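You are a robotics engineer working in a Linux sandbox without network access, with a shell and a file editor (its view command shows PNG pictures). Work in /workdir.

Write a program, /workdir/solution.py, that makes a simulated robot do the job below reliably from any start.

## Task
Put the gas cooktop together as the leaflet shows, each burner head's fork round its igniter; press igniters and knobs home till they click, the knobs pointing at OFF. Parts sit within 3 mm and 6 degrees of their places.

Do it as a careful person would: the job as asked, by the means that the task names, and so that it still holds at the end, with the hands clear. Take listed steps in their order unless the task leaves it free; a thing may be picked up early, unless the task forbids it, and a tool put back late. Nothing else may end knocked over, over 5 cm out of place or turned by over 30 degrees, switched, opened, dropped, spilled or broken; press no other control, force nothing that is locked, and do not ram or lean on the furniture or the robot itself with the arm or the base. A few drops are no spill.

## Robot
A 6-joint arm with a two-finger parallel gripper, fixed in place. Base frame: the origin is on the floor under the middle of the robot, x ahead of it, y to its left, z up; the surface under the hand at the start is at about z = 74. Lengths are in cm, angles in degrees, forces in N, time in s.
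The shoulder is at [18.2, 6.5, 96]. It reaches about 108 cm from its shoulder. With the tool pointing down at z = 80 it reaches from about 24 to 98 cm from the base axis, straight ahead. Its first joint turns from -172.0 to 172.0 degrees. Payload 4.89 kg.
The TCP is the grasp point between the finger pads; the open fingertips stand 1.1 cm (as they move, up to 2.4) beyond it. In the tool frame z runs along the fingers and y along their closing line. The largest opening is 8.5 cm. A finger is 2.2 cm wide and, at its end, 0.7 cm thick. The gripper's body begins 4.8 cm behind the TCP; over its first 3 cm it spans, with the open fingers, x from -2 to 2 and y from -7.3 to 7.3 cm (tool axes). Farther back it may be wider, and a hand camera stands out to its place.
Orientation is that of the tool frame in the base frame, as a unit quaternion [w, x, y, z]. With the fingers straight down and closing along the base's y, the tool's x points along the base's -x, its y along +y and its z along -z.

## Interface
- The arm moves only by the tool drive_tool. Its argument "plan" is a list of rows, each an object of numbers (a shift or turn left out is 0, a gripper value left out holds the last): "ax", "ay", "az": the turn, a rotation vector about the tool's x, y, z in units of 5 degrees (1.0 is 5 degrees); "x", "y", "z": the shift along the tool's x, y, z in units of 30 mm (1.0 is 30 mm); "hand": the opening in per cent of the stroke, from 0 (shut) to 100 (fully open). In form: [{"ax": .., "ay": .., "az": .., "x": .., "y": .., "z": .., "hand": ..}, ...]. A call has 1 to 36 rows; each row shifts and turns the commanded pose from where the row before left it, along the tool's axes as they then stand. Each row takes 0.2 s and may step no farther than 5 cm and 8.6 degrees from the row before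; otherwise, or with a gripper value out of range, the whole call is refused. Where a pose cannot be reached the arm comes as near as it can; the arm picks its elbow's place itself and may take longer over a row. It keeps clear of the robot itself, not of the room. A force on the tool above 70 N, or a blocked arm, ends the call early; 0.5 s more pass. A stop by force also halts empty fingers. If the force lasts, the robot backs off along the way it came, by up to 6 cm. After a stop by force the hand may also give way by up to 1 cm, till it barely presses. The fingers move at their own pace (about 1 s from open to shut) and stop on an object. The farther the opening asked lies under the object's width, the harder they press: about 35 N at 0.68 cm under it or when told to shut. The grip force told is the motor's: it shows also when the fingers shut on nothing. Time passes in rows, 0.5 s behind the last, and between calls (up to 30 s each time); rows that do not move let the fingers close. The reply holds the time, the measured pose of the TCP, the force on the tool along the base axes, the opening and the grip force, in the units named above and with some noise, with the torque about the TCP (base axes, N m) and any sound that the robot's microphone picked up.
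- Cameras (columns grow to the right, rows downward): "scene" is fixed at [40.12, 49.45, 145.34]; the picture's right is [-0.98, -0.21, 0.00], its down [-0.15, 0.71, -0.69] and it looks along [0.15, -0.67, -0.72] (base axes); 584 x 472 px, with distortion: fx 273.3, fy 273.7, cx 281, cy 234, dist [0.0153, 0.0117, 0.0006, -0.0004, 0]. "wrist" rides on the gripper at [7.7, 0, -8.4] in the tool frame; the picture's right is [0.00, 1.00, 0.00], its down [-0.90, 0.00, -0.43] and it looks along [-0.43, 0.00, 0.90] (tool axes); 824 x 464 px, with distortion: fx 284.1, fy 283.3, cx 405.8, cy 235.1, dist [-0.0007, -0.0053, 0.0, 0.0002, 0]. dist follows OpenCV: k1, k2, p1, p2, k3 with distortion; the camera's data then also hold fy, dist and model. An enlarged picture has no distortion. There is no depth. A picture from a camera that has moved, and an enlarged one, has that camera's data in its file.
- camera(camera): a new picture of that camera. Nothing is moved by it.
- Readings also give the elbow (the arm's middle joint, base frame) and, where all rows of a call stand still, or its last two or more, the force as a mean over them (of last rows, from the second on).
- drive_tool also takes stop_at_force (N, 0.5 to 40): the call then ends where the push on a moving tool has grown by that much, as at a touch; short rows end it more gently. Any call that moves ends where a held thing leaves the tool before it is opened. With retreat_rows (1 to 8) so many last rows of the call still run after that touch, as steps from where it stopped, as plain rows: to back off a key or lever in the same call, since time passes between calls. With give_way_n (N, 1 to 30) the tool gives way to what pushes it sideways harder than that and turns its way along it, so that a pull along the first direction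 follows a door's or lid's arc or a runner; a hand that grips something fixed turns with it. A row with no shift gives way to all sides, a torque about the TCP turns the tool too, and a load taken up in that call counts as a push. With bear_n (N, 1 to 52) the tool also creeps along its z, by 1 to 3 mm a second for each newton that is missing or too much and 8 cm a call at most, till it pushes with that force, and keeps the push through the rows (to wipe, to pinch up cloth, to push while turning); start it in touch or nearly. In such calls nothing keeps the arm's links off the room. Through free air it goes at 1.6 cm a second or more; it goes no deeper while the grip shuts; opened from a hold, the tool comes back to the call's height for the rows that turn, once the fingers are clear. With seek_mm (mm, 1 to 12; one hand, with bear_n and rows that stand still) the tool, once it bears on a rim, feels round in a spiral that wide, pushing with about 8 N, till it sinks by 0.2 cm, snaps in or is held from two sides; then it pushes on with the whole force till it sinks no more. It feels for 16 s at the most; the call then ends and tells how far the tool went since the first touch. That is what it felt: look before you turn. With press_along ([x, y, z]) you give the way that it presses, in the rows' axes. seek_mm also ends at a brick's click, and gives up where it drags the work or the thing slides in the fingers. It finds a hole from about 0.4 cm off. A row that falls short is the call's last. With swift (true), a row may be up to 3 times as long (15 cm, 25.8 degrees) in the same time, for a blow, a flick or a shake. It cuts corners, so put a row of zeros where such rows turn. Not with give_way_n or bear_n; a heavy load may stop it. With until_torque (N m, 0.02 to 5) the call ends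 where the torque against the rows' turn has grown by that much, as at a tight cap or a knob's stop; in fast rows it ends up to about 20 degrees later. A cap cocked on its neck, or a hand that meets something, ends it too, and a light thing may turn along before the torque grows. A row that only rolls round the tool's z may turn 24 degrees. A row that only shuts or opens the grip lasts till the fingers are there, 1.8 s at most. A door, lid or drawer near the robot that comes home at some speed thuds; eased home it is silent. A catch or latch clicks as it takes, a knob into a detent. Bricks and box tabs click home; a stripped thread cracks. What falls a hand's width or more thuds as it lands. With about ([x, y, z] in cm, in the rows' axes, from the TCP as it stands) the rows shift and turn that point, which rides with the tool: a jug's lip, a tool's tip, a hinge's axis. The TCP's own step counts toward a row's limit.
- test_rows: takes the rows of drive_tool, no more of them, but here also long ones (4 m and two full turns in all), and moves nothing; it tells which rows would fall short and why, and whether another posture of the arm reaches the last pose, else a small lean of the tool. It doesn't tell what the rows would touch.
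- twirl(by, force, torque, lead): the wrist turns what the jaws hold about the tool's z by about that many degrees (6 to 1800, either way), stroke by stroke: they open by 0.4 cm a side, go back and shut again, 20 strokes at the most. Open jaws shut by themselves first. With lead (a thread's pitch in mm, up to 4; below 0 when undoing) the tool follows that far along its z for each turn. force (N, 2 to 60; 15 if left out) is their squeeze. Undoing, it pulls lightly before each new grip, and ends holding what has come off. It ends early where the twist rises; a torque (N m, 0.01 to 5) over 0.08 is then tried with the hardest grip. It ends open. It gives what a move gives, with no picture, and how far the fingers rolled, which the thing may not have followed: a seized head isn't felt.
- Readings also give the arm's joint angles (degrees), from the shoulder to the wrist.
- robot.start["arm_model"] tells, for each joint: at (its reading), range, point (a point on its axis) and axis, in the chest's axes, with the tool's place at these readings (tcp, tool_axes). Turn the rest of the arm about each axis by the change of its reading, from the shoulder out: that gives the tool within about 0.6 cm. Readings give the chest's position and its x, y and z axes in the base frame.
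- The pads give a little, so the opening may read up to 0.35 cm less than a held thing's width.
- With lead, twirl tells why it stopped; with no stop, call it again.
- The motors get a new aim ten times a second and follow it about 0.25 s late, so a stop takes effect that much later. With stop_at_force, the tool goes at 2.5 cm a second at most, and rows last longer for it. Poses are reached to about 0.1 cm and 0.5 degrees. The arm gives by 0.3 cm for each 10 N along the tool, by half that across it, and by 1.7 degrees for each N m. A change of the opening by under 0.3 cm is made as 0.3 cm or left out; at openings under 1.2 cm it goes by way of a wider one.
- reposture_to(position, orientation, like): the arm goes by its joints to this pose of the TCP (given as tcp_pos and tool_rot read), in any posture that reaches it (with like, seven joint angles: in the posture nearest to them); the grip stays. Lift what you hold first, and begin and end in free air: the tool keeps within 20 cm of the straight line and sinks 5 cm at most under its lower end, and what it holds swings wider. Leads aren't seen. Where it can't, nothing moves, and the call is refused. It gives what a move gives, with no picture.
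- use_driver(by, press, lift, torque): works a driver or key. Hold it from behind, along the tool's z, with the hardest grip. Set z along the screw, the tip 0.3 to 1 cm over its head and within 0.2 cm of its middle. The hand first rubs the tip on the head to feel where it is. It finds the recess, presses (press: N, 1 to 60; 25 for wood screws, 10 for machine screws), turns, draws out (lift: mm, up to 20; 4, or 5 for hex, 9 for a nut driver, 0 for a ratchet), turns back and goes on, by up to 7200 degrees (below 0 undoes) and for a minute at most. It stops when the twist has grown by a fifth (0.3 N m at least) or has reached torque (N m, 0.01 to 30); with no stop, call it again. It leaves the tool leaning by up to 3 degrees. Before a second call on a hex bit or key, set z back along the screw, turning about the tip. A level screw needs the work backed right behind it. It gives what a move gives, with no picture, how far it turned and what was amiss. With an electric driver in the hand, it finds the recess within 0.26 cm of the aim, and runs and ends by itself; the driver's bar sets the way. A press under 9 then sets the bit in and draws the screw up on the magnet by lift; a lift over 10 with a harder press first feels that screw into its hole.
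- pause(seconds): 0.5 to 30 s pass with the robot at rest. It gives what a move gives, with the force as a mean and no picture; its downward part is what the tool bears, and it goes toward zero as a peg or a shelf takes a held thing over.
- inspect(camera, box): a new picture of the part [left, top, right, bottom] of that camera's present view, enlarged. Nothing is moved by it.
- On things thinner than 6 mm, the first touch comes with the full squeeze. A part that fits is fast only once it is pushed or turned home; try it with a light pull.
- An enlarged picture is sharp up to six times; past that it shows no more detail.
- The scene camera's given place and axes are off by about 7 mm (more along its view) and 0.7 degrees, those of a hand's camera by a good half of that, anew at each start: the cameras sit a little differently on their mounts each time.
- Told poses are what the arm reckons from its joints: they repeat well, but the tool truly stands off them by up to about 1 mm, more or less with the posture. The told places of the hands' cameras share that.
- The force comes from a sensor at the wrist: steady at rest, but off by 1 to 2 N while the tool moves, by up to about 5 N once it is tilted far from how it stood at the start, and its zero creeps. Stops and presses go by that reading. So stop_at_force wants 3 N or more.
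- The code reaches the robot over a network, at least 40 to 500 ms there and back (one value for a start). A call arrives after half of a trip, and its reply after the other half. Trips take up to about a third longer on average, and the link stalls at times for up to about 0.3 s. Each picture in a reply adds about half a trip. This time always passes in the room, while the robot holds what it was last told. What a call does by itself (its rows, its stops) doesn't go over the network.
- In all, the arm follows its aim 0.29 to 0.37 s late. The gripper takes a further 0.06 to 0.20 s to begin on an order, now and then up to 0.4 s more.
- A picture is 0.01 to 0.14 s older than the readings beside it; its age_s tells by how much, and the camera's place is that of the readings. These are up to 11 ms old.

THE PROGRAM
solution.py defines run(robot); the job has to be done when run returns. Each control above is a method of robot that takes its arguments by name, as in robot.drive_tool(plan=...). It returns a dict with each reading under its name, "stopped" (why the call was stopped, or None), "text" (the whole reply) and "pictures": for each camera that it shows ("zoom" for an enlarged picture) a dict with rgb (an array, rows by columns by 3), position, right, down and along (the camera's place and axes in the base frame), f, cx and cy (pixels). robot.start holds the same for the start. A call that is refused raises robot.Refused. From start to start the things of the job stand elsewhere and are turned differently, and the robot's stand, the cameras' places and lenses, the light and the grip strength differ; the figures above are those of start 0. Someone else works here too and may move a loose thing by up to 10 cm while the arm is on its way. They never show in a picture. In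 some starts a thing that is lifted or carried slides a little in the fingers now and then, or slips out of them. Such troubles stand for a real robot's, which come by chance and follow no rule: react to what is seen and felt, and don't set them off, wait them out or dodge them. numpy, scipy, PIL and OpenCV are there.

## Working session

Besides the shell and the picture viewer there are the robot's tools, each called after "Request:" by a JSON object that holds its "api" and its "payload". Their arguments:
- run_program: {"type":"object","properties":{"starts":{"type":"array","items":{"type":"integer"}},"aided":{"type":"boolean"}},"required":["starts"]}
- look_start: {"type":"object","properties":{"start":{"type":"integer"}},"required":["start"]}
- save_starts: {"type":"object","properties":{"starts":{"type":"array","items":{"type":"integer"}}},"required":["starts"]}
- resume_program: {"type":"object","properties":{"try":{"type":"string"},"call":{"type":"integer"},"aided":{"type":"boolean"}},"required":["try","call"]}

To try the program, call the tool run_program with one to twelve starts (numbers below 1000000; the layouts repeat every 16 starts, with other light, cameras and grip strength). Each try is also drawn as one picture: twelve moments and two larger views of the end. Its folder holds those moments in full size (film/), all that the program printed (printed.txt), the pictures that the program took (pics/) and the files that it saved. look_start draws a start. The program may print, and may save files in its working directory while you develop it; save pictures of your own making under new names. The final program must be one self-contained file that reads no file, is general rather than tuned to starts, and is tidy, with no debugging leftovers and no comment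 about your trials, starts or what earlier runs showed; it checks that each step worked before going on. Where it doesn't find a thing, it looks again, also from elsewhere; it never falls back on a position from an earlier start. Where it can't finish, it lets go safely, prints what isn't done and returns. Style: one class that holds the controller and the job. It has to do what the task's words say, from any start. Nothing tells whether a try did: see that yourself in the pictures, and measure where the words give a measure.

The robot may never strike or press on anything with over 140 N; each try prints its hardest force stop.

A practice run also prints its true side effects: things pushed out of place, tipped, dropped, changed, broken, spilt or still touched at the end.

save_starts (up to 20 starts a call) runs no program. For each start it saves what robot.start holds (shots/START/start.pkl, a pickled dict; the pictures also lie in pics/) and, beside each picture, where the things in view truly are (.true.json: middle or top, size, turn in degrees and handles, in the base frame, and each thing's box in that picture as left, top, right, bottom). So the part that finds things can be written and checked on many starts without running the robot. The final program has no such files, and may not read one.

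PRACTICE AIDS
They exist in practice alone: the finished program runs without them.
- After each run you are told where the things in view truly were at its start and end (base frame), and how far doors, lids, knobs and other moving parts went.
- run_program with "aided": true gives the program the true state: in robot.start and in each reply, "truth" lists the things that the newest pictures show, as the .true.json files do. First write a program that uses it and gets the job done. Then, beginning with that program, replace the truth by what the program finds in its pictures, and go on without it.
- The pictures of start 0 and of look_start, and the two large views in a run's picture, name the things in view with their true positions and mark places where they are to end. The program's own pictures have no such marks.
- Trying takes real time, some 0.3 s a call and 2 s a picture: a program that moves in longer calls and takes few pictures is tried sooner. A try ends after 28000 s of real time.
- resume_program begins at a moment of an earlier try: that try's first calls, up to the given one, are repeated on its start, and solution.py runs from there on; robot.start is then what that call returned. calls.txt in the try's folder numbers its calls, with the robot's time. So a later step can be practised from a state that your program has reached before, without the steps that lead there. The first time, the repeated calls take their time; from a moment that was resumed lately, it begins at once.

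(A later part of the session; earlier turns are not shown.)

Request:
{"api": "run_program", "payload": {"starts": [0]}}

```text
start 0: the program ran to its end; ended at 54 s after 31 calls; force stops 0; side effects: none; picture: runs/015_start0/film.png
truly, at the start (base frame, cm): two-burner cooktop body middle [65.8, -28.5, 77.6], turned -135.0 degrees; large drip ring middle [82.5, 16.3, 74.6], turned -15.0 degrees; large burner head middle [83.6, -6.7, 75.0], turned 146.0 degrees; large flame cap middle [68.0, 9.8, 74.7], turned -135.0 degrees; pan support middle [96.0, -0.4, 76.7], turned 44.0 degrees; chrome bezel middle [71.9, 0.1, 74.4], turned 148.0 degrees; small drip ring middle [21.6, -38.8, 74.6], turned 72.0 degrees; small burner head middle [58.1, -52.7, 75.0], turned 33.0 degrees; small flame cap middle [52.2, -47.5, 74.7], turned -17.0 degrees; pan support middle [36.6, -54.1, 76.7], turned 87.0 degrees; chrome bezel middle [39.4, -34.5, 74.4], turned 5.0 degrees; gas knob middle [65.6, -3.8, 75.5], turned 21.0 degrees; white igniter middle [56.9, -13.1, 74.6], turned -63.0 degrees; gas knob middle [46.9, -22.9, 75.5], turned -40.0 degrees; white igniter middle [53.7, -15.2, 74.6], turned 155.0 degrees; igniter holder middle [50.7, -9.5, 74.8], turned -135.0 degrees
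truly, at the end (base frame, cm): two-burner cooktop body middle [65.8, -28.5, 77.6], turned -135.0 degrees; large drip ring middle [82.5, 16.3, 74.6], turned -15.0 degrees; large burner head middle [83.6, -6.7, 75.0], turned 146.0 degrees; large flame cap middle [68.0, 9.8, 74.7], turned -135.0 degrees; pan support middle [96.0, -0.4, 76.7], turned 44.0 degrees; chrome bezel middle [71.9, 0.1, 74.4], turned 148.0 degrees; small drip ring middle [21.6, -38.8, 74.6], turned 72.0 degrees; small burner head middle [58.1, -52.7, 75.0], turned 33.0 degrees; small flame cap middle [52.2, -47.5, 74.7], turned -17.0 degrees; pan support middle [36.6, -54.1, 76.7], turned 87.0 degrees; chrome bezel middle [39.4, -34.5, 74.4], turned 5.0 degrees; gas knob middle [65.6, -3.8, 75.5], turned 21.0 degrees; gas knob middle [46.9, -22.9, 75.5], turned -40.0 degrees; white igniter middle [53.7, -15.2, 74.6], turned 155.0 degrees; gas cooktop leaflet middle [91.5, -45.0, 87.3], turned -117.0 degrees; igniter holder middle [50.7, -9.5, 74.8], turned -135.0 degrees
big  0.01 -0.01  0.01 (0.0) | 0.70/0.50 -0.01 -0.01 -0.01 (0.0) | 0.30/0.12 -0.02 -0.02 -0.02 (0.1) | 0.30/0.12 -0.02 -0.01 -0.03 (0.1) | 0.45/0.15  0.00 -0.01  0.00 (0.0) | 0.60/0.30  0.00 -0.01 -0.01 (0.1) | 0.24/0.06 -0.02  0.00  0.03 (0.1) | 1.20/0.12  0.00 -0.01 -0.01 (0.1) | 0.50/0.25  0.01 -0.02 -0.01 (0.1) | saf  0.03 -0.03  0.05 (0.1)
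big  0.00 -0.07  0.09 (0.2) | 0.70/0.50  0.02 -0.05  0.05 (0.3) | 0.30/0.12  0.01 -0.05  0.06 (0.3) | 0.30/0.12  0.01 -0.04  0.03 (0.3) | 0.45/0.15  0.01 -0.05  0.06 (0.3) | 0.60/0.30  0.00 -0.06  0.04 (0.3) | 0.24/0.06 -0.02  0.05  0.08 (0.3) | 1.20/0.12 -0.01  0.02  0.03 (0.3) | 0.50/0.25  0.05  0.02  0.07 (0.2) | saf  0.06  0.03  0.07 (0.3)
big  0.06  0.06  0.05 (0.4) | 0.70/0.50  0.08  0.08  0.05 (0.2) | 0.30/0.12  0.04  0.07  0.07 (0.2) | 0.30/0.12  0.09  0.09  0.05 (0.2) | 0.45/0.15  0.09  0.07  0.10 (0.2) | 0.60/0.30  0.09  0.07  0.08 (0.2) | 0.24/0.06  0.10  0.06  0.12 (0.2) | 1.20/0.12  0.07  0.07  0.09 (0.2) | 0.50/0.25  0.06  0.05  0.09 (0.2) | saf  0.08  0.07  0.13 (0.2)
t: 54.2
tcp_pos: [62.05, -37.94, 94.62]
tool_rot: [0.002, 0.499, 0.866, 0.0]
force: [0.2, 0.0, 0.5]
mean force: [0.39, -0.12, 0.44]
torque: [0.0, 0.02, 0.02]
width: 8.53
finger_force: 0.1
joint angles: [-45.5, 28.0, 0.0, 84.2, 112.4, 90.0, 14.4]
elbow: [20.48, -13.7, 133.48]
joints allow a turn about the tool's z of: [160.0, -190.0]
chest position: [-0.01, -0.01, 96.0]
chest axes: [[1.0, 0.0, 0.0], [0.0, 1.0, 0.0], [0.0, 0.0, 1.0]]
```

```bash
cd /workdir && wc -l src/*.py dev/*.py && cat src/a_geom.py
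```

```text
   432 src/a_geom.py
   217 src/b_arm.py
   371 src/c_see.py
   278 src/d_job.py
    61 dev/base.py
    15 dev/d1.py
    23 dev/d2.py
    54 dev/d3.py
    13 dev/d4.py
    24 dev/d5.py
    51 dev/dims.py
     9 dev/e1.py
    96 dev/eng.py
    80 dev/hook_dbg.py
    20 dev/hook_survey.py
    14 dev/hook_x.py
    18 dev/mont.py
    39 dev/off.py
    36 dev/plan16.py
  1298 dev/sol.py
    11 dev/t1.py
    18 dev/t2.py
    15 dev/t3.py
    18 dev/t4.py
    21 dev/t5.py
    10 dev/tri.py
  3242 total
"""Puts the two-burner gas cooktop together in the order of its leaflet.

Lengths are in cm and angles in degrees; poses are 4 x 4 matrices. Everything is
found by fitting the edges of solid models to pictures of the hand camera.
"""
from functools import lru_cache
from itertools import product
from types import SimpleNamespace as Record

import cv2
import numpy as np
from numpy.linalg import inv, norm
from scipy.spatial.transform import Rotation

# ---------------------------------------------------------------- poses

UP = np.array([0.0, 0.0, 1.0])


def pose(xyz=(0, 0, 0), turn=(0, 0, 0)):
    matrix = np.eye(4)
    matrix[:3, :3] = cv2.Rodrigues(np.radians(np.array(turn, float)))[0]
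    matrix[:3, 3] = xyz
    return matrix


def spin(angle):
    return pose(turn=(0, 0, angle))


def pitch(angle):
    return pose(turn=(0, angle, 0))


def raised(matrix, height):
    return pose((0, 0, height)) @ matrix


def carry(matrix, points):
    return np.asarray(points, float) @ matrix[:3, :3].T + matrix[:3, 3]


def unit(vectors):
    return vectors / np.maximum(norm(vectors, axis=-1, keepdims=True), 1e-12)


def heading(vector):
    return np.degrees(np.arctan2(vector[1], vector[0]))


def between(a, b):
    return np.degrees(np.arccos(np.clip(unit(a) @ unit(b), -1, 1)))


def turn_of(matrix):
    return Rotation.from_matrix(matrix[:3, :3]).as_rotvec(degrees=True)


def facing(azimuth, tilt=0.0):
    """Fingers down, the camera looking towards azimuth, the fingertips swung that way by tilt."""
    return spin(azimuth) @ pitch(180 - tilt)


# ---------------------------------------------------------------- solid models
# A shape is a list of solids. A "lathe" is a profile of (radius, height) turned about an upright
# axis, a "block" is a box, a "mass" is a box without sharp edges and a "mark" a painted patch.


def lathe(profile, at=(0, 0)):
    return "lathe", np.array([*at, 0.0]), np.array(profile, float)


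def box(a, b, sort="block"):
    return sort, np.minimum(a, b).astype(float), np.maximum(a, b).astype(float)


def tube(bore, radius, low, high, bevel_in, bevel_out, at=(0, 0)):
    return lathe([(radius, low), (radius, high - bevel_out), (radius - bevel_out, high),
                  (bore + bevel_in, high), (bore, high - bevel_in), (bore, low)], at)


def peg(radius, low, high, bevel, at=(0, 0)):
    return lathe([(radius, low), (radius, high - bevel), (radius - bevel, high), (0, high)], at)


def ring_shape(r):
    return [lathe([(r, 0), (r, 1.16), (r - 0.2, 1.16), (r - 0.48, 0.41), (r - 1.42, 0.41),
                   (r - 1.61, 0.84), (r - 1.81, 0.84), (r - 1.81, 0)])]


def head_shape(r):
    crown = lathe([(0, 0), (1.85, 0), (1.85, 0.85), (r, 0.85), (r, 2.02), (r - 0.04, 2.06),
                   (r - 0.5, 2.06), (r - 0.6, 1.96), (r - 0.6, 1.47), (0, 1.47)])
    return [crown] + [box((r - 0.3, s * 0.73, 0.92), (r + 1.4, s * 1.03, 1.35)) for s in (-1, 1)]


def cap_shape(r):
    return [lathe([(0, 0), (r - 0.7, 0), (r - 0.7, 0.55), (r, 0.55), (r, 1.12), (r - 0.08, 1.23),
                   (0, 1.4)])]


def support_shape():
    bars = [((-6.75, 6.75, 1.6), (7.45, 7.45, 2.42)), ((-0.33, 6.75, 2.42), (0.33, 7.45, 4.33)),
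            ((-0.33, 2.2, 4.33), (0.33, 7.46, 5.32))]
    shape = []
    for quarter in map(spin, (0, 90, 180, 270)):
        shape += [box(*carry(quarter, corners)) for corners in bars]
        shape.append(lathe([(0, 0), (0.37, 0), (0.445, 0.08), (0.445, 1.6)],
                           carry(quarter, (7.1, 7.1, 0))[:2]))
    return shape


def hob_shape():
    shape = [box((-16.98, -12.42, -0.08), (16.98, 12.06, 0)),
             box((-16.9, -12.35, -DECK), (16.9, 12.0, -0.1), "mass")]
    for burner in BURNERS:
        shape += [tube(0.55, 0.89, 0, 0.44, 0.08, 0.02, burner.centre + corner)
                  for corner in product((-7.1, 7.1), repeat=2)]
        shape += [peg(burner.disc, 0, 0.8, 0.15, burner.centre),
                  tube(1.97, 2.39, 0.8, 1.79, 0.09, 0.04, burner.centre),
                  peg(0.295, 0.8, 1.08, 0.09, burner.centre),
                  tube(0.345, 0.595, 0.8, 1.78, 0.055, 0.01, burner.socket),
                  peg(1.195, 0, 0.845, 0.09, burner.valve),
                  peg(0.295, 0.845, 2.245, 0.095, burner.valve)]
    return shape


def reach_of(width):
    """How far the fingertips stand beyond the TCP at this opening."""
    return np.sqrt(5.749 ** 2 - (width / 2 - 0.565) ** 2) - 3.3


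def hand_shape(width):
    """The fingers as the hand camera sees them, in the tool frame."""
    y, tip = width / 2, reach_of(width)
    shape = [box((-2, -7, -10), (2, 7, -6.3), "mass")]
    for s in (-1, 1):
        shape += [box((-1.1, s * y, tip - 3.75), (1.1, s * (y + 0.69), tip)),
                  box((-0.8, s * (y + 0.7), tip - 3.8), (0.8, s * (y + 1.6), tip), "mass"),
                  box((-1.6, s * (y + 0.1), -7), (1.6, s * (y + 3.4), tip - 3.85), "mass"),
                  box((-1.9, s * y, -7), (1.9, s * 7.3, tip - 6), "mass")]
    return shape


@lru_cache(maxsize=None)
def hand_points(width, tip):
    """Points on the skin of the fingertips, and on the rest of the hand, in the tool frame."""
    y = width / 2
    section = [(0, 0), (0.35, 0), (0.7, 0), (1.0, 0.3), (1.2, 0.6), (1.3, 1.1), (1.35, 1.6),
               (1.4, 2.2), (1.45, 2.8), (1.5, 3.4)]
    section += [(out, back) for out in (0, 0.7) for back in np.arange(0.4, 3.8, 0.4)]
    tips = [(x * (1.0 if out <= 0.7 else 0.7), s * (y + out), tip - back)
            for x in np.linspace(-1.1, 1.1, 7) for s in (-1, 1) for out, back in section]
    link = [(y + out, tip - 3.9) for out in (0.3, 1.0, 1.8, 2.5)]
    link += list(np.linspace((y + 3.1, tip - 4.6), (6.2 + y / 4, -6.3), 5))
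    link += [(out, -6) for out in (0, 1.5, 3)] + [(6.8, -8.5)]
    rest = [(x, s * out, z) for x in (-1.8, -0.6, 0.6, 1.8) for s in (-1, 1) for out, z in link]
    rest += [(4 * np.cos(a), 4 * np.sin(a), z) for a in np.arange(12) * np.pi / 6
             for z in (-10.3, -13, -16, -20)]
    rest += list(product((-5.6, -3), (-2.5, 0, 2.5), (-8.3, -10.3, -12.4)))
    rest += list(product((6.5, 8.3, 10.1), (-2.5, 0, 2.5), (-8.3, -10, -11.8)))
    return np.array(tips), np.array(rest, float)


# ---------------------------------------------------------------- the kit
# The cooktop's frame lies on its steel deck: x to the right, y away from the knobs.

TABLE = 74.0
DECK = 5.0
BURNERS = [Record(size=size, centre=np.array([x, 3.55]), disc=disc, crown=crown,
                  socket=np.array([x, 3.55]) + (crown + 0.85) / np.sqrt(2),
                  valve=np.array([x, -8.45]))
           for size, x, disc, crown in (("large", -8.2, 4.6, 2.9), ("small", 8.2, 4.1, 2.4))]
HOB = hob_shape()
LEAFLET = [box((-21, 0, 0), (21, 0.2, 30))]
LEAFLET_LEAN = pose(turn=(-28, 0, 0))


def kind(shape, colour, radius, height, period, count=1, rest=np.eye(4)):
    """period: the turn after which it looks the same (0: any); rest: how it lies on a flat top."""
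    return Record(shape=shape, colour=colour, radius=radius, height=height, period=period,
                  count=count, rest=rest)


KINDS = {
    "large drip ring": kind(ring_shape(6.5), "black", 6.5, 1.16, 0),
    "small drip ring": kind(ring_shape(6.0), "black", 6.0, 1.16, 0),
    "large burner head": kind(head_shape(2.89), "brass", 2.9, 2.06, 360),
    "small burner head": kind(head_shape(2.39), "brass", 2.4, 2.06, 360),
    "large flame cap": kind(cap_shape(2.89), "black", 2.9, 1.4, 0),
    "small flame cap": kind(cap_shape(2.39), "black", 2.4, 1.4, 0),
    "igniter": kind([lathe([(0, -0.9), (0.2, -0.9), (0.295, -0.8), (0.295, 0), (0.595, 0),
                            (0.595, 1.46), (0.445, 1.61), (0.075, 1.61), (0.075, 2.0), (0, 2.0)])],
                    "white", 1.0, 2.0, 0, 2, pose((-0.45, 0, 0.6), (0, -90, 0))),
    "pan support": kind(support_shape(), "black", 7.5, 5.32, 90, 2),
    "bezel": kind([tube(1.27, 2.5, 0, 0.76, 0.135, 0.065)], "chrome", 2.5, 0.76, 0, 2),
    "knob": kind([peg(1.89, 0, 1.68, 0.1), box((-0.58, -1.79, 1.68), (0.58, 1.79, 2.98)),
                  box((-0.155, 0.3, 2.985), (0.155, 1.7, 2.985), "mark")],
                 "black", 1.9, 2.98, 360, 2),
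    "holder": kind([box((-5.5, -1.8, 0), (5.5, 1.8, 1.55))]
                   + [lathe([(0.385, 1.555), (0, 1.555)], (x, 0)) for x in (-3, 3)],
                   "wood", 1.8, 1.55, 180),
}


def grip(width, point, azimuth, tilt, side, cost, drop=0.0):
    """A hold in the part's frame: the pads' lower edge passes the point, side off its middle.

    drop is how far above its seat the fingers have to let the part go.
    """
    tool = pose(point) @ facing(azimuth, tilt) @ pose((-side, 0, -reach_of(width)))
    return Record(width=width, tool=tool, cost=cost, drop=drop)


def upright_grips(width, at, low, azimuths, slide, drop=0.0):
    """Holds from above; a tilted pad keeps its lower corner at the height low."""
    grips = []
    for azimuth, tilt in product(azimuths, (0, 10, -10, 20, -20, 30, -30, 40, -40)):
        side = slide * np.sign(tilt)
        height = low + (1.1 - abs(side)) * abs(np.sin(np.radians(tilt)))
        grips.append(grip(width, (*at, height), azimuth, tilt, side, abs(tilt) / 15, drop))
    return grips


def igniter_grips():
    """Slanting holds that serve lying and standing, and steep ones to move it while it lies."""
    grips = []
    for slant, height in product((30, 35, 40, 45, 50), (0.35, 0.55)):
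        side = 0.48 / np.cos(np.radians(slant)) - 1.1
        cost = abs(slant - 35) / 25 + 2 * (height - 0.35)
        grips += [grip(1.19, (0, 0, height), 180, slant, side, cost),
                  grip(1.19, (0, 0, height), 0, -slant, -side, cost + 0.5)]
    for lean in (0, 15, -15, 30, -30):
        side, depth = 0.6 * np.sign(lean), 0.48 - 0.5 * abs(np.sin(np.radians(lean)))
        grips += [grip(1.19, (-depth, 0, 0.75), 180, 90 + lean, side, abs(lean) / 30),
                  grip(1.19, (-depth, 0, 0.75), 0, -90 - lean, -side, abs(lean) / 30)]
    return grips


GRIPS = {"igniter": igniter_grips(),
         "pan support": upright_grips(0.66, (3.3, 0), 4.1, (0, 180), 0),
         "bezel": upright_grips(5.0, (0, 0), 0.13, (0,), 0.6),
         "knob": upright_grips(1.16, (0, 0), 1.78, (90, 270), 0)}
for burner in BURNERS:
    GRIPS[burner.size + " drip ring"] = upright_grips(
        1.92, (0, burner.disc + 0.94), 0.38, (0, 180), 0.4, drop=0.52)
    GRIPS[burner.size + " burner head"] = upright_grips(
        2 * burner.crown, (0, 0), 0.95, np.add.outer((0, 180), (0, 15, -15, 30, -30)).flat, 0.3)
    GRIPS[burner.size + " flame cap"] = upright_grips(2 * burner.crown, (0, 0), 0.62, (0,), 0.6)

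# The leaflet's steps: the part, where it goes, its height and turn there, the height at which it
# first meets the cooktop, and whether it has to be pressed till it clicks.
STEPS = [("{} drip ring", "centre", 0.0, 0, 1.8, False),
         ("igniter", "socket", 1.78, 0, 2.7, True),
         ("{} burner head", "centre", 0.94, 45, 2.9, False),
         ("{} flame cap", "centre", 2.45, 0, 3.3, False),
         ("pan support", "centre", 0.0, 0, 0.9, False),
         ("bezel", "valve", 0.0, 0, 1.2, False),
         ("knob", "valve", 0.85, 0, 2.3, True)]
SEATS = [Record(name=name.format(burner.size), size=burner.size, entry=entry - height, clicks=clicks,
                place=pose((*getattr(burner, where), height), (0, 0, turn)))
         for name, where, height, turn, entry, clicks in STEPS for burner in BURNERS]

# ---------------------------------------------------------------- rays and edges


def cast(shape, eye, rays):
    """The distance along each ray from the eye to the shape (infinite for a miss)."""
    nearest = np.full(len(rays), np.inf)
    with np.errstate(all="ignore"):
        for sort, a, b in shape:
            if sort == "lathe":
                o = eye - a
                dd, od, oo = (rays[:, :2] ** 2).sum(1), rays[:, :2] @ o[:2], o[:2] @ o[:2]
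                near = np.flatnonzero(oo - od ** 2 / dd <= b[:, 0].max() ** 2)
                dd, od, dz, hit = dd[near], od[near], rays[near, 2], nearest[near]
                for (r0, z0), (r1, z1) in zip(b[:-1], b[1:]):
                    if z0 == z1:
                        t = (z0 - o[2]) / dz
                        rr = oo + 2 * t * od + t * t * dd
                        on = (t > 0) & ((rr - r0 * r0) * (rr - r1 * r1) <= 0)
                        hit = np.where(on, np.minimum(hit, t), hit)
                        continue
                    slope = (r1 - r0) / (z1 - z0)
                    r = r0 + slope * (o[2] - z0)
                    qa, qb = dd - (slope * dz) ** 2, od - r * slope * dz
                    root = np.sqrt(qb * qb - qa * (oo - r * r))
                    for t in ((-qb - root) / qa, (-qb + root) / qa):
                        z = o[2] + t * dz
                        hit = np.where((t > 0) & ((z - z0) * (z - z1) <= 0), np.minimum(hit, t), hit)
                nearest[near] = hit
            elif sort != "mark":
                t0, t1 = (a - eye) / rays, (b - eye) / rays
                enter, leave = np.minimum(t0, t1).max(1), np.maximum(t0, t1).min(1)
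                nearest = np.where((enter <= leave) & (enter > 0), np.minimum(nearest, enter), nearest)
    return nearest


def circle(centre, radius, gap):
    angles = np.linspace(0, 2 * np.pi, max(12, int(2 * np.pi * radius / gap)), endpoint=False) + 0.1
    out = np.column_stack([np.cos(angles), np.sin(angles), 0 * angles])
    return centre + radius * out, np.cross(UP, out)


def line(a, b, gap):
    count = max(2, int(norm(b - a) / gap))
    shares = 0.06 + 0.88 * (np.arange(count) + 0.5) / count
    return a + shares[:, None] * (b - a), np.tile(unit(b - a), (count, 1))


def edges_of(shape, eye, gap):
    """Points on the edges that show from the eye, their tangents, and which are on the outline."""
    pieces = []
    for sort, a, b in shape:
        if sort == "lathe":
            pieces += [circle(a + z * UP, r, gap) for r, z in b if r > 0]
            o = eye - a
            for (r0, z0), (r1, z1) in zip(b[:-1], b[1:]):
                if r0 == r1 and z1 > z0 + 0.15:
                    spread = np.degrees(np.arccos(min(1, r0 / norm(o[:2]))))
                    for side in (-spread, spread):
                        foot = a + r0 * spin(heading(o) + side)[:3, 0]
                        pieces.append(line(foot + z0 * UP, foot + z1 * UP, gap))
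        elif sort != "mass":
            for corner, axis in product(set(product(*zip(a, b))), range(3)):
                if corner[axis] == a[axis] and b[axis] > a[axis] + 0.25:
                    pieces.append(line(np.array(corner), np.where(np.arange(3) == axis, b, corner), gap))
    points, tangents = map(np.vstack, zip(*pieces))
    rays = points - eye
    distance, across = norm(rays, axis=1), np.cross(unit(rays), tangents)
    left, right = (cast(shape, eye, unit(rays + s * unit(across))) for s in (-0.012, 0.012))
    shows = ((np.maximum(left, right) > distance - 0.06) & (np.minimum(left, right) < distance + 0.6)
             & (norm(across, axis=1) > 0.25))
    return points[shows], tangents[shows], (np.isinf(left) | np.isinf(right))[shows]


@lru_cache(maxsize=None)
def hull_of(name):
    """Points all over a part's edges."""
    eyes = [(1.0, 1, 900), (1.0, 1, -900), (900.0, 1, 1), (-900.0, 1, 1)]
    gap = 0.15 + KINDS[name].radius / 10
    return np.vstack([edges_of(KINDS[name].shape, np.array(eye), gap)[0] for eye in eyes])


def stencil_of(shape):
    """Level edges of an upright shape for the coarse search: point, tangent, low and high end."""
    pieces = []
    for sort, a, b in shape:
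        if sort == "lathe":
            walls = [(r0, min(z0, z1), max(z0, z1)) for (r0, z0), (r1, z1) in zip(b[:-1], b[1:])
                     if r0 == r1 and (r0 == b[:, 0].max() or z1 < z0) and r0 > 0.5]
            pieces += [(*circle(a, r, max(0.45, r / 5)), low, high) for r, low, high in walls]
        elif sort == "block" and (b - a)[:2].max() > 1:
            corners = np.array([a, (b[0], a[1], 0), b, (a[0], b[1], 0)]) * (1, 1, 0)
            pieces += [(*line(p, q, max(0.5, norm(q - p) / 9)), a[2], b[2])
                       for p, q in zip(corners, np.roll(corners, 1, 0)) if norm(q - p) > 1]
    return np.array([(*p[:2], heading(t), low, high) for points, tangents, low, high in pieces
                     for p, t in zip(points, tangents)])


# ---------------------------------------------------------------- pictures

BINS = 8


def to_pixels(picture, points):
    """Projects points that are given in the camera's frame."""
    depth = np.maximum(points[..., 2], 0.1)
    x, y = points[..., 0] / depth, points[..., 1] / depth
    k1, k2, p1, p2, k3 = picture.dist
    rr = np.minimum(x * x + y * y, 4)
    gain = 1 + rr * (k1 + rr * (k2 + rr * k3))
    bent = (x * gain + 2 * p1 * x * y + p2 * (rr + 2 * x * x),
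            y * gain + 2 * p2 * x * y + p1 * (rr + 2 * y * y))
    return np.stack(bent, -1) * picture.focal + picture.centre


def to_rays(picture, pixels):
    (fx, fy), (cx, cy) = picture.focal, picture.centre
    lens = np.array([[fx, 0, cx], [0, fy, cy], [0, 0, 1]])
    flat = cv2.undistortPoints(np.array(pixels, float).reshape(-1, 1, 2), lens, picture.dist)[:, 0]
    return unit(np.column_stack([flat, np.ones(len(flat))]))


def inside(picture, pixels):
    return ((pixels > 3) & (pixels < picture.size - 4)).all(-1)


def sample(picture, pixels):
    return cv2.remap(picture.tone, pixels.astype(np.float32), None, cv2.INTER_LINEAR,
                     borderMode=cv2.BORDER_REPLICATE)


def contrast(steps):
    """Brightness and colour steps as one edge strength."""
    grey = steps.mean(-1)
    return np.sqrt(grey ** 2 + 2 * ((steps - grey[..., None]) ** 2).sum(-1))


def edges_across(picture, pixels, normals, reach):
    """The offsets and weights of the picture's edges along each normal."""
    steps = np.arange(-reach - 2, reach + 3)
    grid = pixels[:, None] + steps[None, :, None] * normals[:, None]
    along = normals[:, None, ::-1] * (1, -1)
    tones = sum(sample(picture, grid + s * along) for s in (-1.5, 0, 1.5)) / 3
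    strength = contrast((tones[:, 2:] - tones[:, :-2]) / 2)
    left, middle, right = strength[:, :-2], strength[:, 1:-1], strength[:, 2:]
    peak = (middle >= left) & (middle > right)
    shift = 0.5 * (left - right) / np.minimum(left - 2 * middle + right, -1e-9)
    return (steps[2:-2] + np.where(peak, shift, 0),
            np.where(peak, middle ** 2 / (middle ** 2 + 0.025 ** 2), 0))


def edge_pixels(picture):
    """The picture's edge pixels and their directions."""
    dx, dy = (cv2.Sobel(picture.tone, cv2.CV_32F, *order, scale=1 / 8) for order in ((1, 0), (0, 1)))
    channel = (dx * dx + dy * dy).argmax(2)[..., None]
    dx, dy = (np.take_along_axis(d, channel, 2)[..., 0] for d in (dx, dy))
    found = cv2.Canny((dx * 2000).astype(np.int16), (dy * 2000).astype(np.int16), 36, 70,
                      L2gradient=True)
    v, u = np.nonzero(found)
    return np.column_stack([u, v]).astype(float), unit(np.column_stack([-dy[v, u], dx[v, u]]))


def brass_specks(picture, scale):
    """The middles of small yellow patches; scale is in pixels to the cm."""
    yellow = picture.tone[..., 0] - picture.tone[..., 2]
    size = 2 * int(0.8 * scale) + 1
    speck = cv2.morphologyEx(yellow, cv2.MORPH_TOPHAT, np.ones((size, size), np.uint8))
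    _, _, stats, middles = cv2.connectedComponentsWithStats(((speck > 0.33) & (yellow > 0.5)).astype(np.uint8))
    area = stats[:, cv2.CC_STAT_AREA] / scale ** 2
    return middles[(area > 0.12) & (area < 1.3)]
```

```bash
cd /workdir && cat src/b_arm.py
```

```text
# ---------------------------------------------------------------- the controller and the job

CELL = 0.1
MAP_CORNER = np.array([-80.0, -50.0])
MAP_SIZE = (1600, 1100)
SURE = 1.2


class Assembler:
    """Drives the arm, keeps track of the things on the table and does the job."""

    def __init__(self, robot):
        self.robot = robot
        self.sounds = ""
        self.read(robot.start)
        self.aim = self.tool.copy()
        self.arm = self.measure_arm(robot.start)
        self.lens = self.picture(robot.start["pictures"]["wrist"])
        self.mount = inv(self.tool) @ self.lens.told
        self.mount_error = np.eye(4)
        self.fingers = np.eye(4)
        self.hob = None
        self.bench = None
        self.leaflet = None
        self.things = []
        self.held = None
        self.stamps = {}
        self.heights = None

    # ------------------------------------------------------------ the arm

    def read(self, reply):
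        w, x, y, z = reply["tool_rot"]
        self.tool = pose(reply["tcp_pos"], Rotation.from_quat([x, y, z, w]).as_rotvec(degrees=True))
        self.width = reply["width"]
        self.force = np.array(reply["force"])
        self.sounds += str(reply.get("heard", ""))
        self.reply = reply

    @staticmethod
    def measure_arm(start):
        model = start["arm_model"]
        points = np.array(model["point"]) + start["chest position"]
        tcp = np.array(model["tcp"]) + start["chest position"]
        left, along = np.array(model["axis"][1]), np.array(model["tool_axes"][2])
        hand = (tcp - points[5]) @ along
        wrist = tcp - hand * along
        upper, fore = (norm(np.cross(points[b] - points[a], left)) for a, b in ((1, 3), (3, 4)))
        return Record(base=points[0], upper=upper, fore=fore, hand=hand,
                      side=(wrist - points[0]) @ left, link=norm(wrist - points[5]))

    def posture(self, tool):
        """The arm's bend, roll and wrist joints for a tool pose, with the elbow up."""
        arm, along = self.arm, tool[:3, 2]
        wrist = tool[:3, 3] - arm.hand * along
        offset = wrist - arm.base
        swing = np.arctan2(offset[1], offset[0]) - np.arcsin(min(1, arm.side / norm(offset[:2])))
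        out = np.array([np.cos(swing), np.sin(swing), 0])
        left = np.array([-out[1], out[0], 0])
        axis = unit(np.cross(left, along))
        joint = wrist + arm.link * axis
        span = np.hypot((joint - arm.base) @ out, joint[2] - arm.base[2])
        cosine = (span ** 2 - arm.upper ** 2 - arm.fore ** 2) / (2 * arm.upper * arm.fore)
        bend = np.degrees(np.arccos(np.clip(cosine, -1, 1)))
        roll = np.degrees(np.arctan2(np.cross(axis, tool[:3, 0]) @ along, axis @ tool[:3, 0]))
        fits = (10 < bend < 148 and abs(roll) < 168 and abs(left @ along) < 0.88
                and (joint - arm.base) @ out > 15)
        return Record(fits=fits, bend=bend, roll=roll, axis=axis,
                      joints=np.array([wrist, joint, joint - arm.side * left]))

    def leg(self, start, end, step=4.5):
        """Tool poses on a straight line; the wrist rolls the way round that its joint allows."""
        rolls = self.posture(start).roll, self.posture(end).roll
        swing = unit(np.cross(start[:3, 2], end[:3, 2])) * between(start[:3, 2], end[:3, 2])

        def at(share):
            tool = pose(turn=share * swing) @ start
            tool[:3, 3] = start[:3, 3] + share * (end[:3, 3] - start[:3, 3])
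            return tool @ spin(rolls[0] + share * (rolls[1] - rolls[0]) - self.posture(tool).roll)

        count = max(1, int(np.ceil(norm(end[:3, 3] - start[:3, 3]) / step)))
        while True:
            poses = [at(k / count) for k in range(1, count)] + [end]
            worst = max(norm(turn_of(inv(a) @ b)) for a, b in zip([start] + poses, poses))
            if worst < 8.2:
                return poses
            count = int(count * worst / 8) + 1

    def drive(self, poses, **options):
        """Runs through the poses; tells whether the tool got to the last without being stopped."""
        for first in range(0, len(poses), 36):
            rows = []
            for target in poses[first:first + 36]:
                step = inv(self.aim) @ target
                values = [*step[:3, 3] / 3, *turn_of(step) / 5]
                rows.append(dict(zip(("x", "y", "z", "ax", "ay", "az"), map(float, values))))
                self.aim = target
            self.read(self.robot.drive_tool(plan=rows, **options))
            miss = inv(self.aim) @ self.tool
            astray = norm(miss[:3, 3]) > 0.25 or norm(turn_of(miss)) > 1.2
            if self.reply["stopped"] or astray or "bear_n" in options:
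                self.aim = self.tool.copy()
            if self.reply["stopped"] or norm(miss[:3, 3]) > 1.5 or norm(turn_of(miss)) > 5:
                return False
        return True

    def move(self, target, step=4.5, **options):
        return self.drive(self.leg(self.aim, target, step), **options)

    def trim(self, target, within=0.05):
        """Takes up what the arm leaves of a move; returns the aim that puts the tool on target."""
        for _ in range(4):
            miss = target @ inv(self.tool)
            if norm(target[:3, 3] - self.tool[:3, 3]) < within and norm(turn_of(miss)) < 0.6:
                break
            self.move(miss @ self.aim, step=1.0)
        return self.aim

    def set_fingers(self, width):
        self.read(self.robot.drive_tool(plan=[{"hand": float(np.clip(width / 8.5 * 100, 0, 100))}]))

    # ------------------------------------------------------------ keeping clear

    def stamp(self, shape, place):
        """A patch of the height map, in the bench's frame, for one shape."""
        local = inv(self.bench) @ place
        key = (id(shape), np.round(local, 3).tobytes())
        if key not in self.stamps:
            points = carry(local, edges_of(shape, carry(inv(local), local[:3, 3] + (1, 1, 900)), 1)[0])
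            low = np.clip((points.min(0)[:2] - 2.5 - MAP_CORNER) / CELL, 0, MAP_SIZE).astype(int)
            high = np.clip((points.max(0)[:2] + 2.5 - MAP_CORNER) / CELL, 0, MAP_SIZE).astype(int)
            cells = np.mgrid[low[0]:high[0], low[1]:high[1]].reshape(2, -1).T
            eye = local[:3, 3] + (0.01, 0.01, 3000)
            rays = unit(np.column_stack([MAP_CORNER + (cells + 0.5) * CELL, np.zeros(len(cells))]) - eye)
            top = eye[2] + rays[:, 2] * cast(shape, carry(inv(local), eye), rays @ local[:3, :3])
            self.stamps[key] = (slice(low[0], high[0]), slice(low[1], high[1])), top.reshape(high - low)
        return self.stamps[key]

    def solids(self, without=None):
        found = [(HOB, self.hob)] if self.hob is not None else []
        if self.leaflet is not None:
            found.append((LEAFLET, self.leaflet))
        return found + [(KINDS[thing.name].shape, thing.pose) for thing in self.things
                        if thing is not without and thing is not self.held]

    def map_heights(self, without=None):
        """Height maps of all that is known, grown sideways by a small, a fair and a wide margin."""
        top = np.full(MAP_SIZE, -DECK, np.float32)
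        for shape, place in self.solids(without):
            window, patch = self.stamp(shape, place)
            top[window] = np.maximum(top[window], patch)
        self.heights = [cv2.dilate(top, cv2.getStructuringElement(cv2.MORPH_ELLIPSE, (size, size)))
                        for size in (3, 9)] + [cv2.dilate(top, np.ones((31, 31), np.uint8))]

    def headroom(self, points, margin):
        """How far the lowest of the points is above the height map."""
        if self.heights is None:
            return points[:, 2].min() - TABLE - DECK - 8
        local = carry(inv(self.bench), points)
        cells = np.clip((local[:, :2] - MAP_CORNER) / CELL, 0, np.array(MAP_SIZE) - 1).astype(int)
        return (local[:, 2] - self.heights[margin][cells[:, 0], cells[:, 1]]).min()

    def wrist_room(self, tool):
        ball = 5.5 * np.array([(0, 0, -1.1), (1, 0, -0.6), (-1, 0, -0.6), (0, 1, -0.6), (0, -1, -0.6)])
        return self.headroom((self.posture(tool).joints[:, None] + ball).reshape(-1, 3), 2)

    def crowding(self, tool, skin):
        """0 where the hand has room, 1 where it just fits, infinite where it does not."""
        tips, rest = (carry(tool @ self.fingers, points) for points in skin)
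        if self.headroom(tips, 0) < 0 or self.headroom(rest, 1) < 0.25 or self.wrist_room(tool) < 0.5:
            return np.inf
        return 0.6 * (self.headroom(tips, 1) < 0) + 0.4 * (self.headroom(rest, 2) < 0.8)

    def route(self, start, end):
        """A way up, across and down. A load goes just clear of things, so that it cannot fall far."""
        skin = np.vstack(hand_points(round(self.width, 1), reach_of(round(self.width, 1))))[::2]
        if self.held is not None:
            skin = np.vstack([skin, carry(self.held.in_hand, hull_of(self.held.name))])
        deck = TABLE + DECK if self.hob is None else self.hob[2, 3]
        front = [] if self.hob is None else [carry(self.bench, (x, -14, 0)) for x in (0, -22, 22)]
        ways = []
        for via in [None] + front:
            corners = [start, end]
            if via is not None:
                straight = self.leg(start, end, 1.0)
                corners.insert(1, straight[len(straight) // 2].copy())
                corners[1][:2, 3] = via[:2]
            way = [start] + [tool for a, b in zip(corners, corners[1:]) for tool in self.leg(a, b, 1.8)]
            heights = np.array([tool[2, 3] for tool in way])
            clear = heights + [1.4 - min(self.headroom(carry(tool, skin), 2), self.wrist_room(tool))
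                               for tool in way]
            if self.held is None:
                above = heights + [deck + 1.5 - carry(tool, skin)[:, 2].min() for tool in way]
                clear = np.maximum.reduce([clear, heights, above])
            clear = np.maximum.reduce([clear, np.r_[clear[1:], heights[-1]], np.r_[heights[0], clear[:-1]]])
            clear = np.minimum(np.maximum.accumulate(clear), np.maximum.accumulate(clear[::-1])[::-1])
            way = [raised(tool, lift) for tool, lift in zip(way, clear - heights)]
            if all(self.posture(tool).fits for tool in way[1:]):
                ways.append((clear.max() + 6 * (via is not None), way + [end]))
                if (clear - heights).max() < 12:
                    break
        return min(ways, key=lambda entry: entry[0])[1] if ways else None

    def travel(self, target):
        if self.hob is not None:
            self.map_heights()
        way = self.route(self.aim, target)
        if way is None:
            return False
        poses = [self.aim]
        if self.held is None:
            way = [tool for k, tool in enumerate(way) if k % 2 == 0 or k >= len(way) - 2]
        for tool in way:
            poses += self.leg(poses[-1], tool, 4.5 if self.held is None else 2.5)
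        return self.drive(poses[1:])
```

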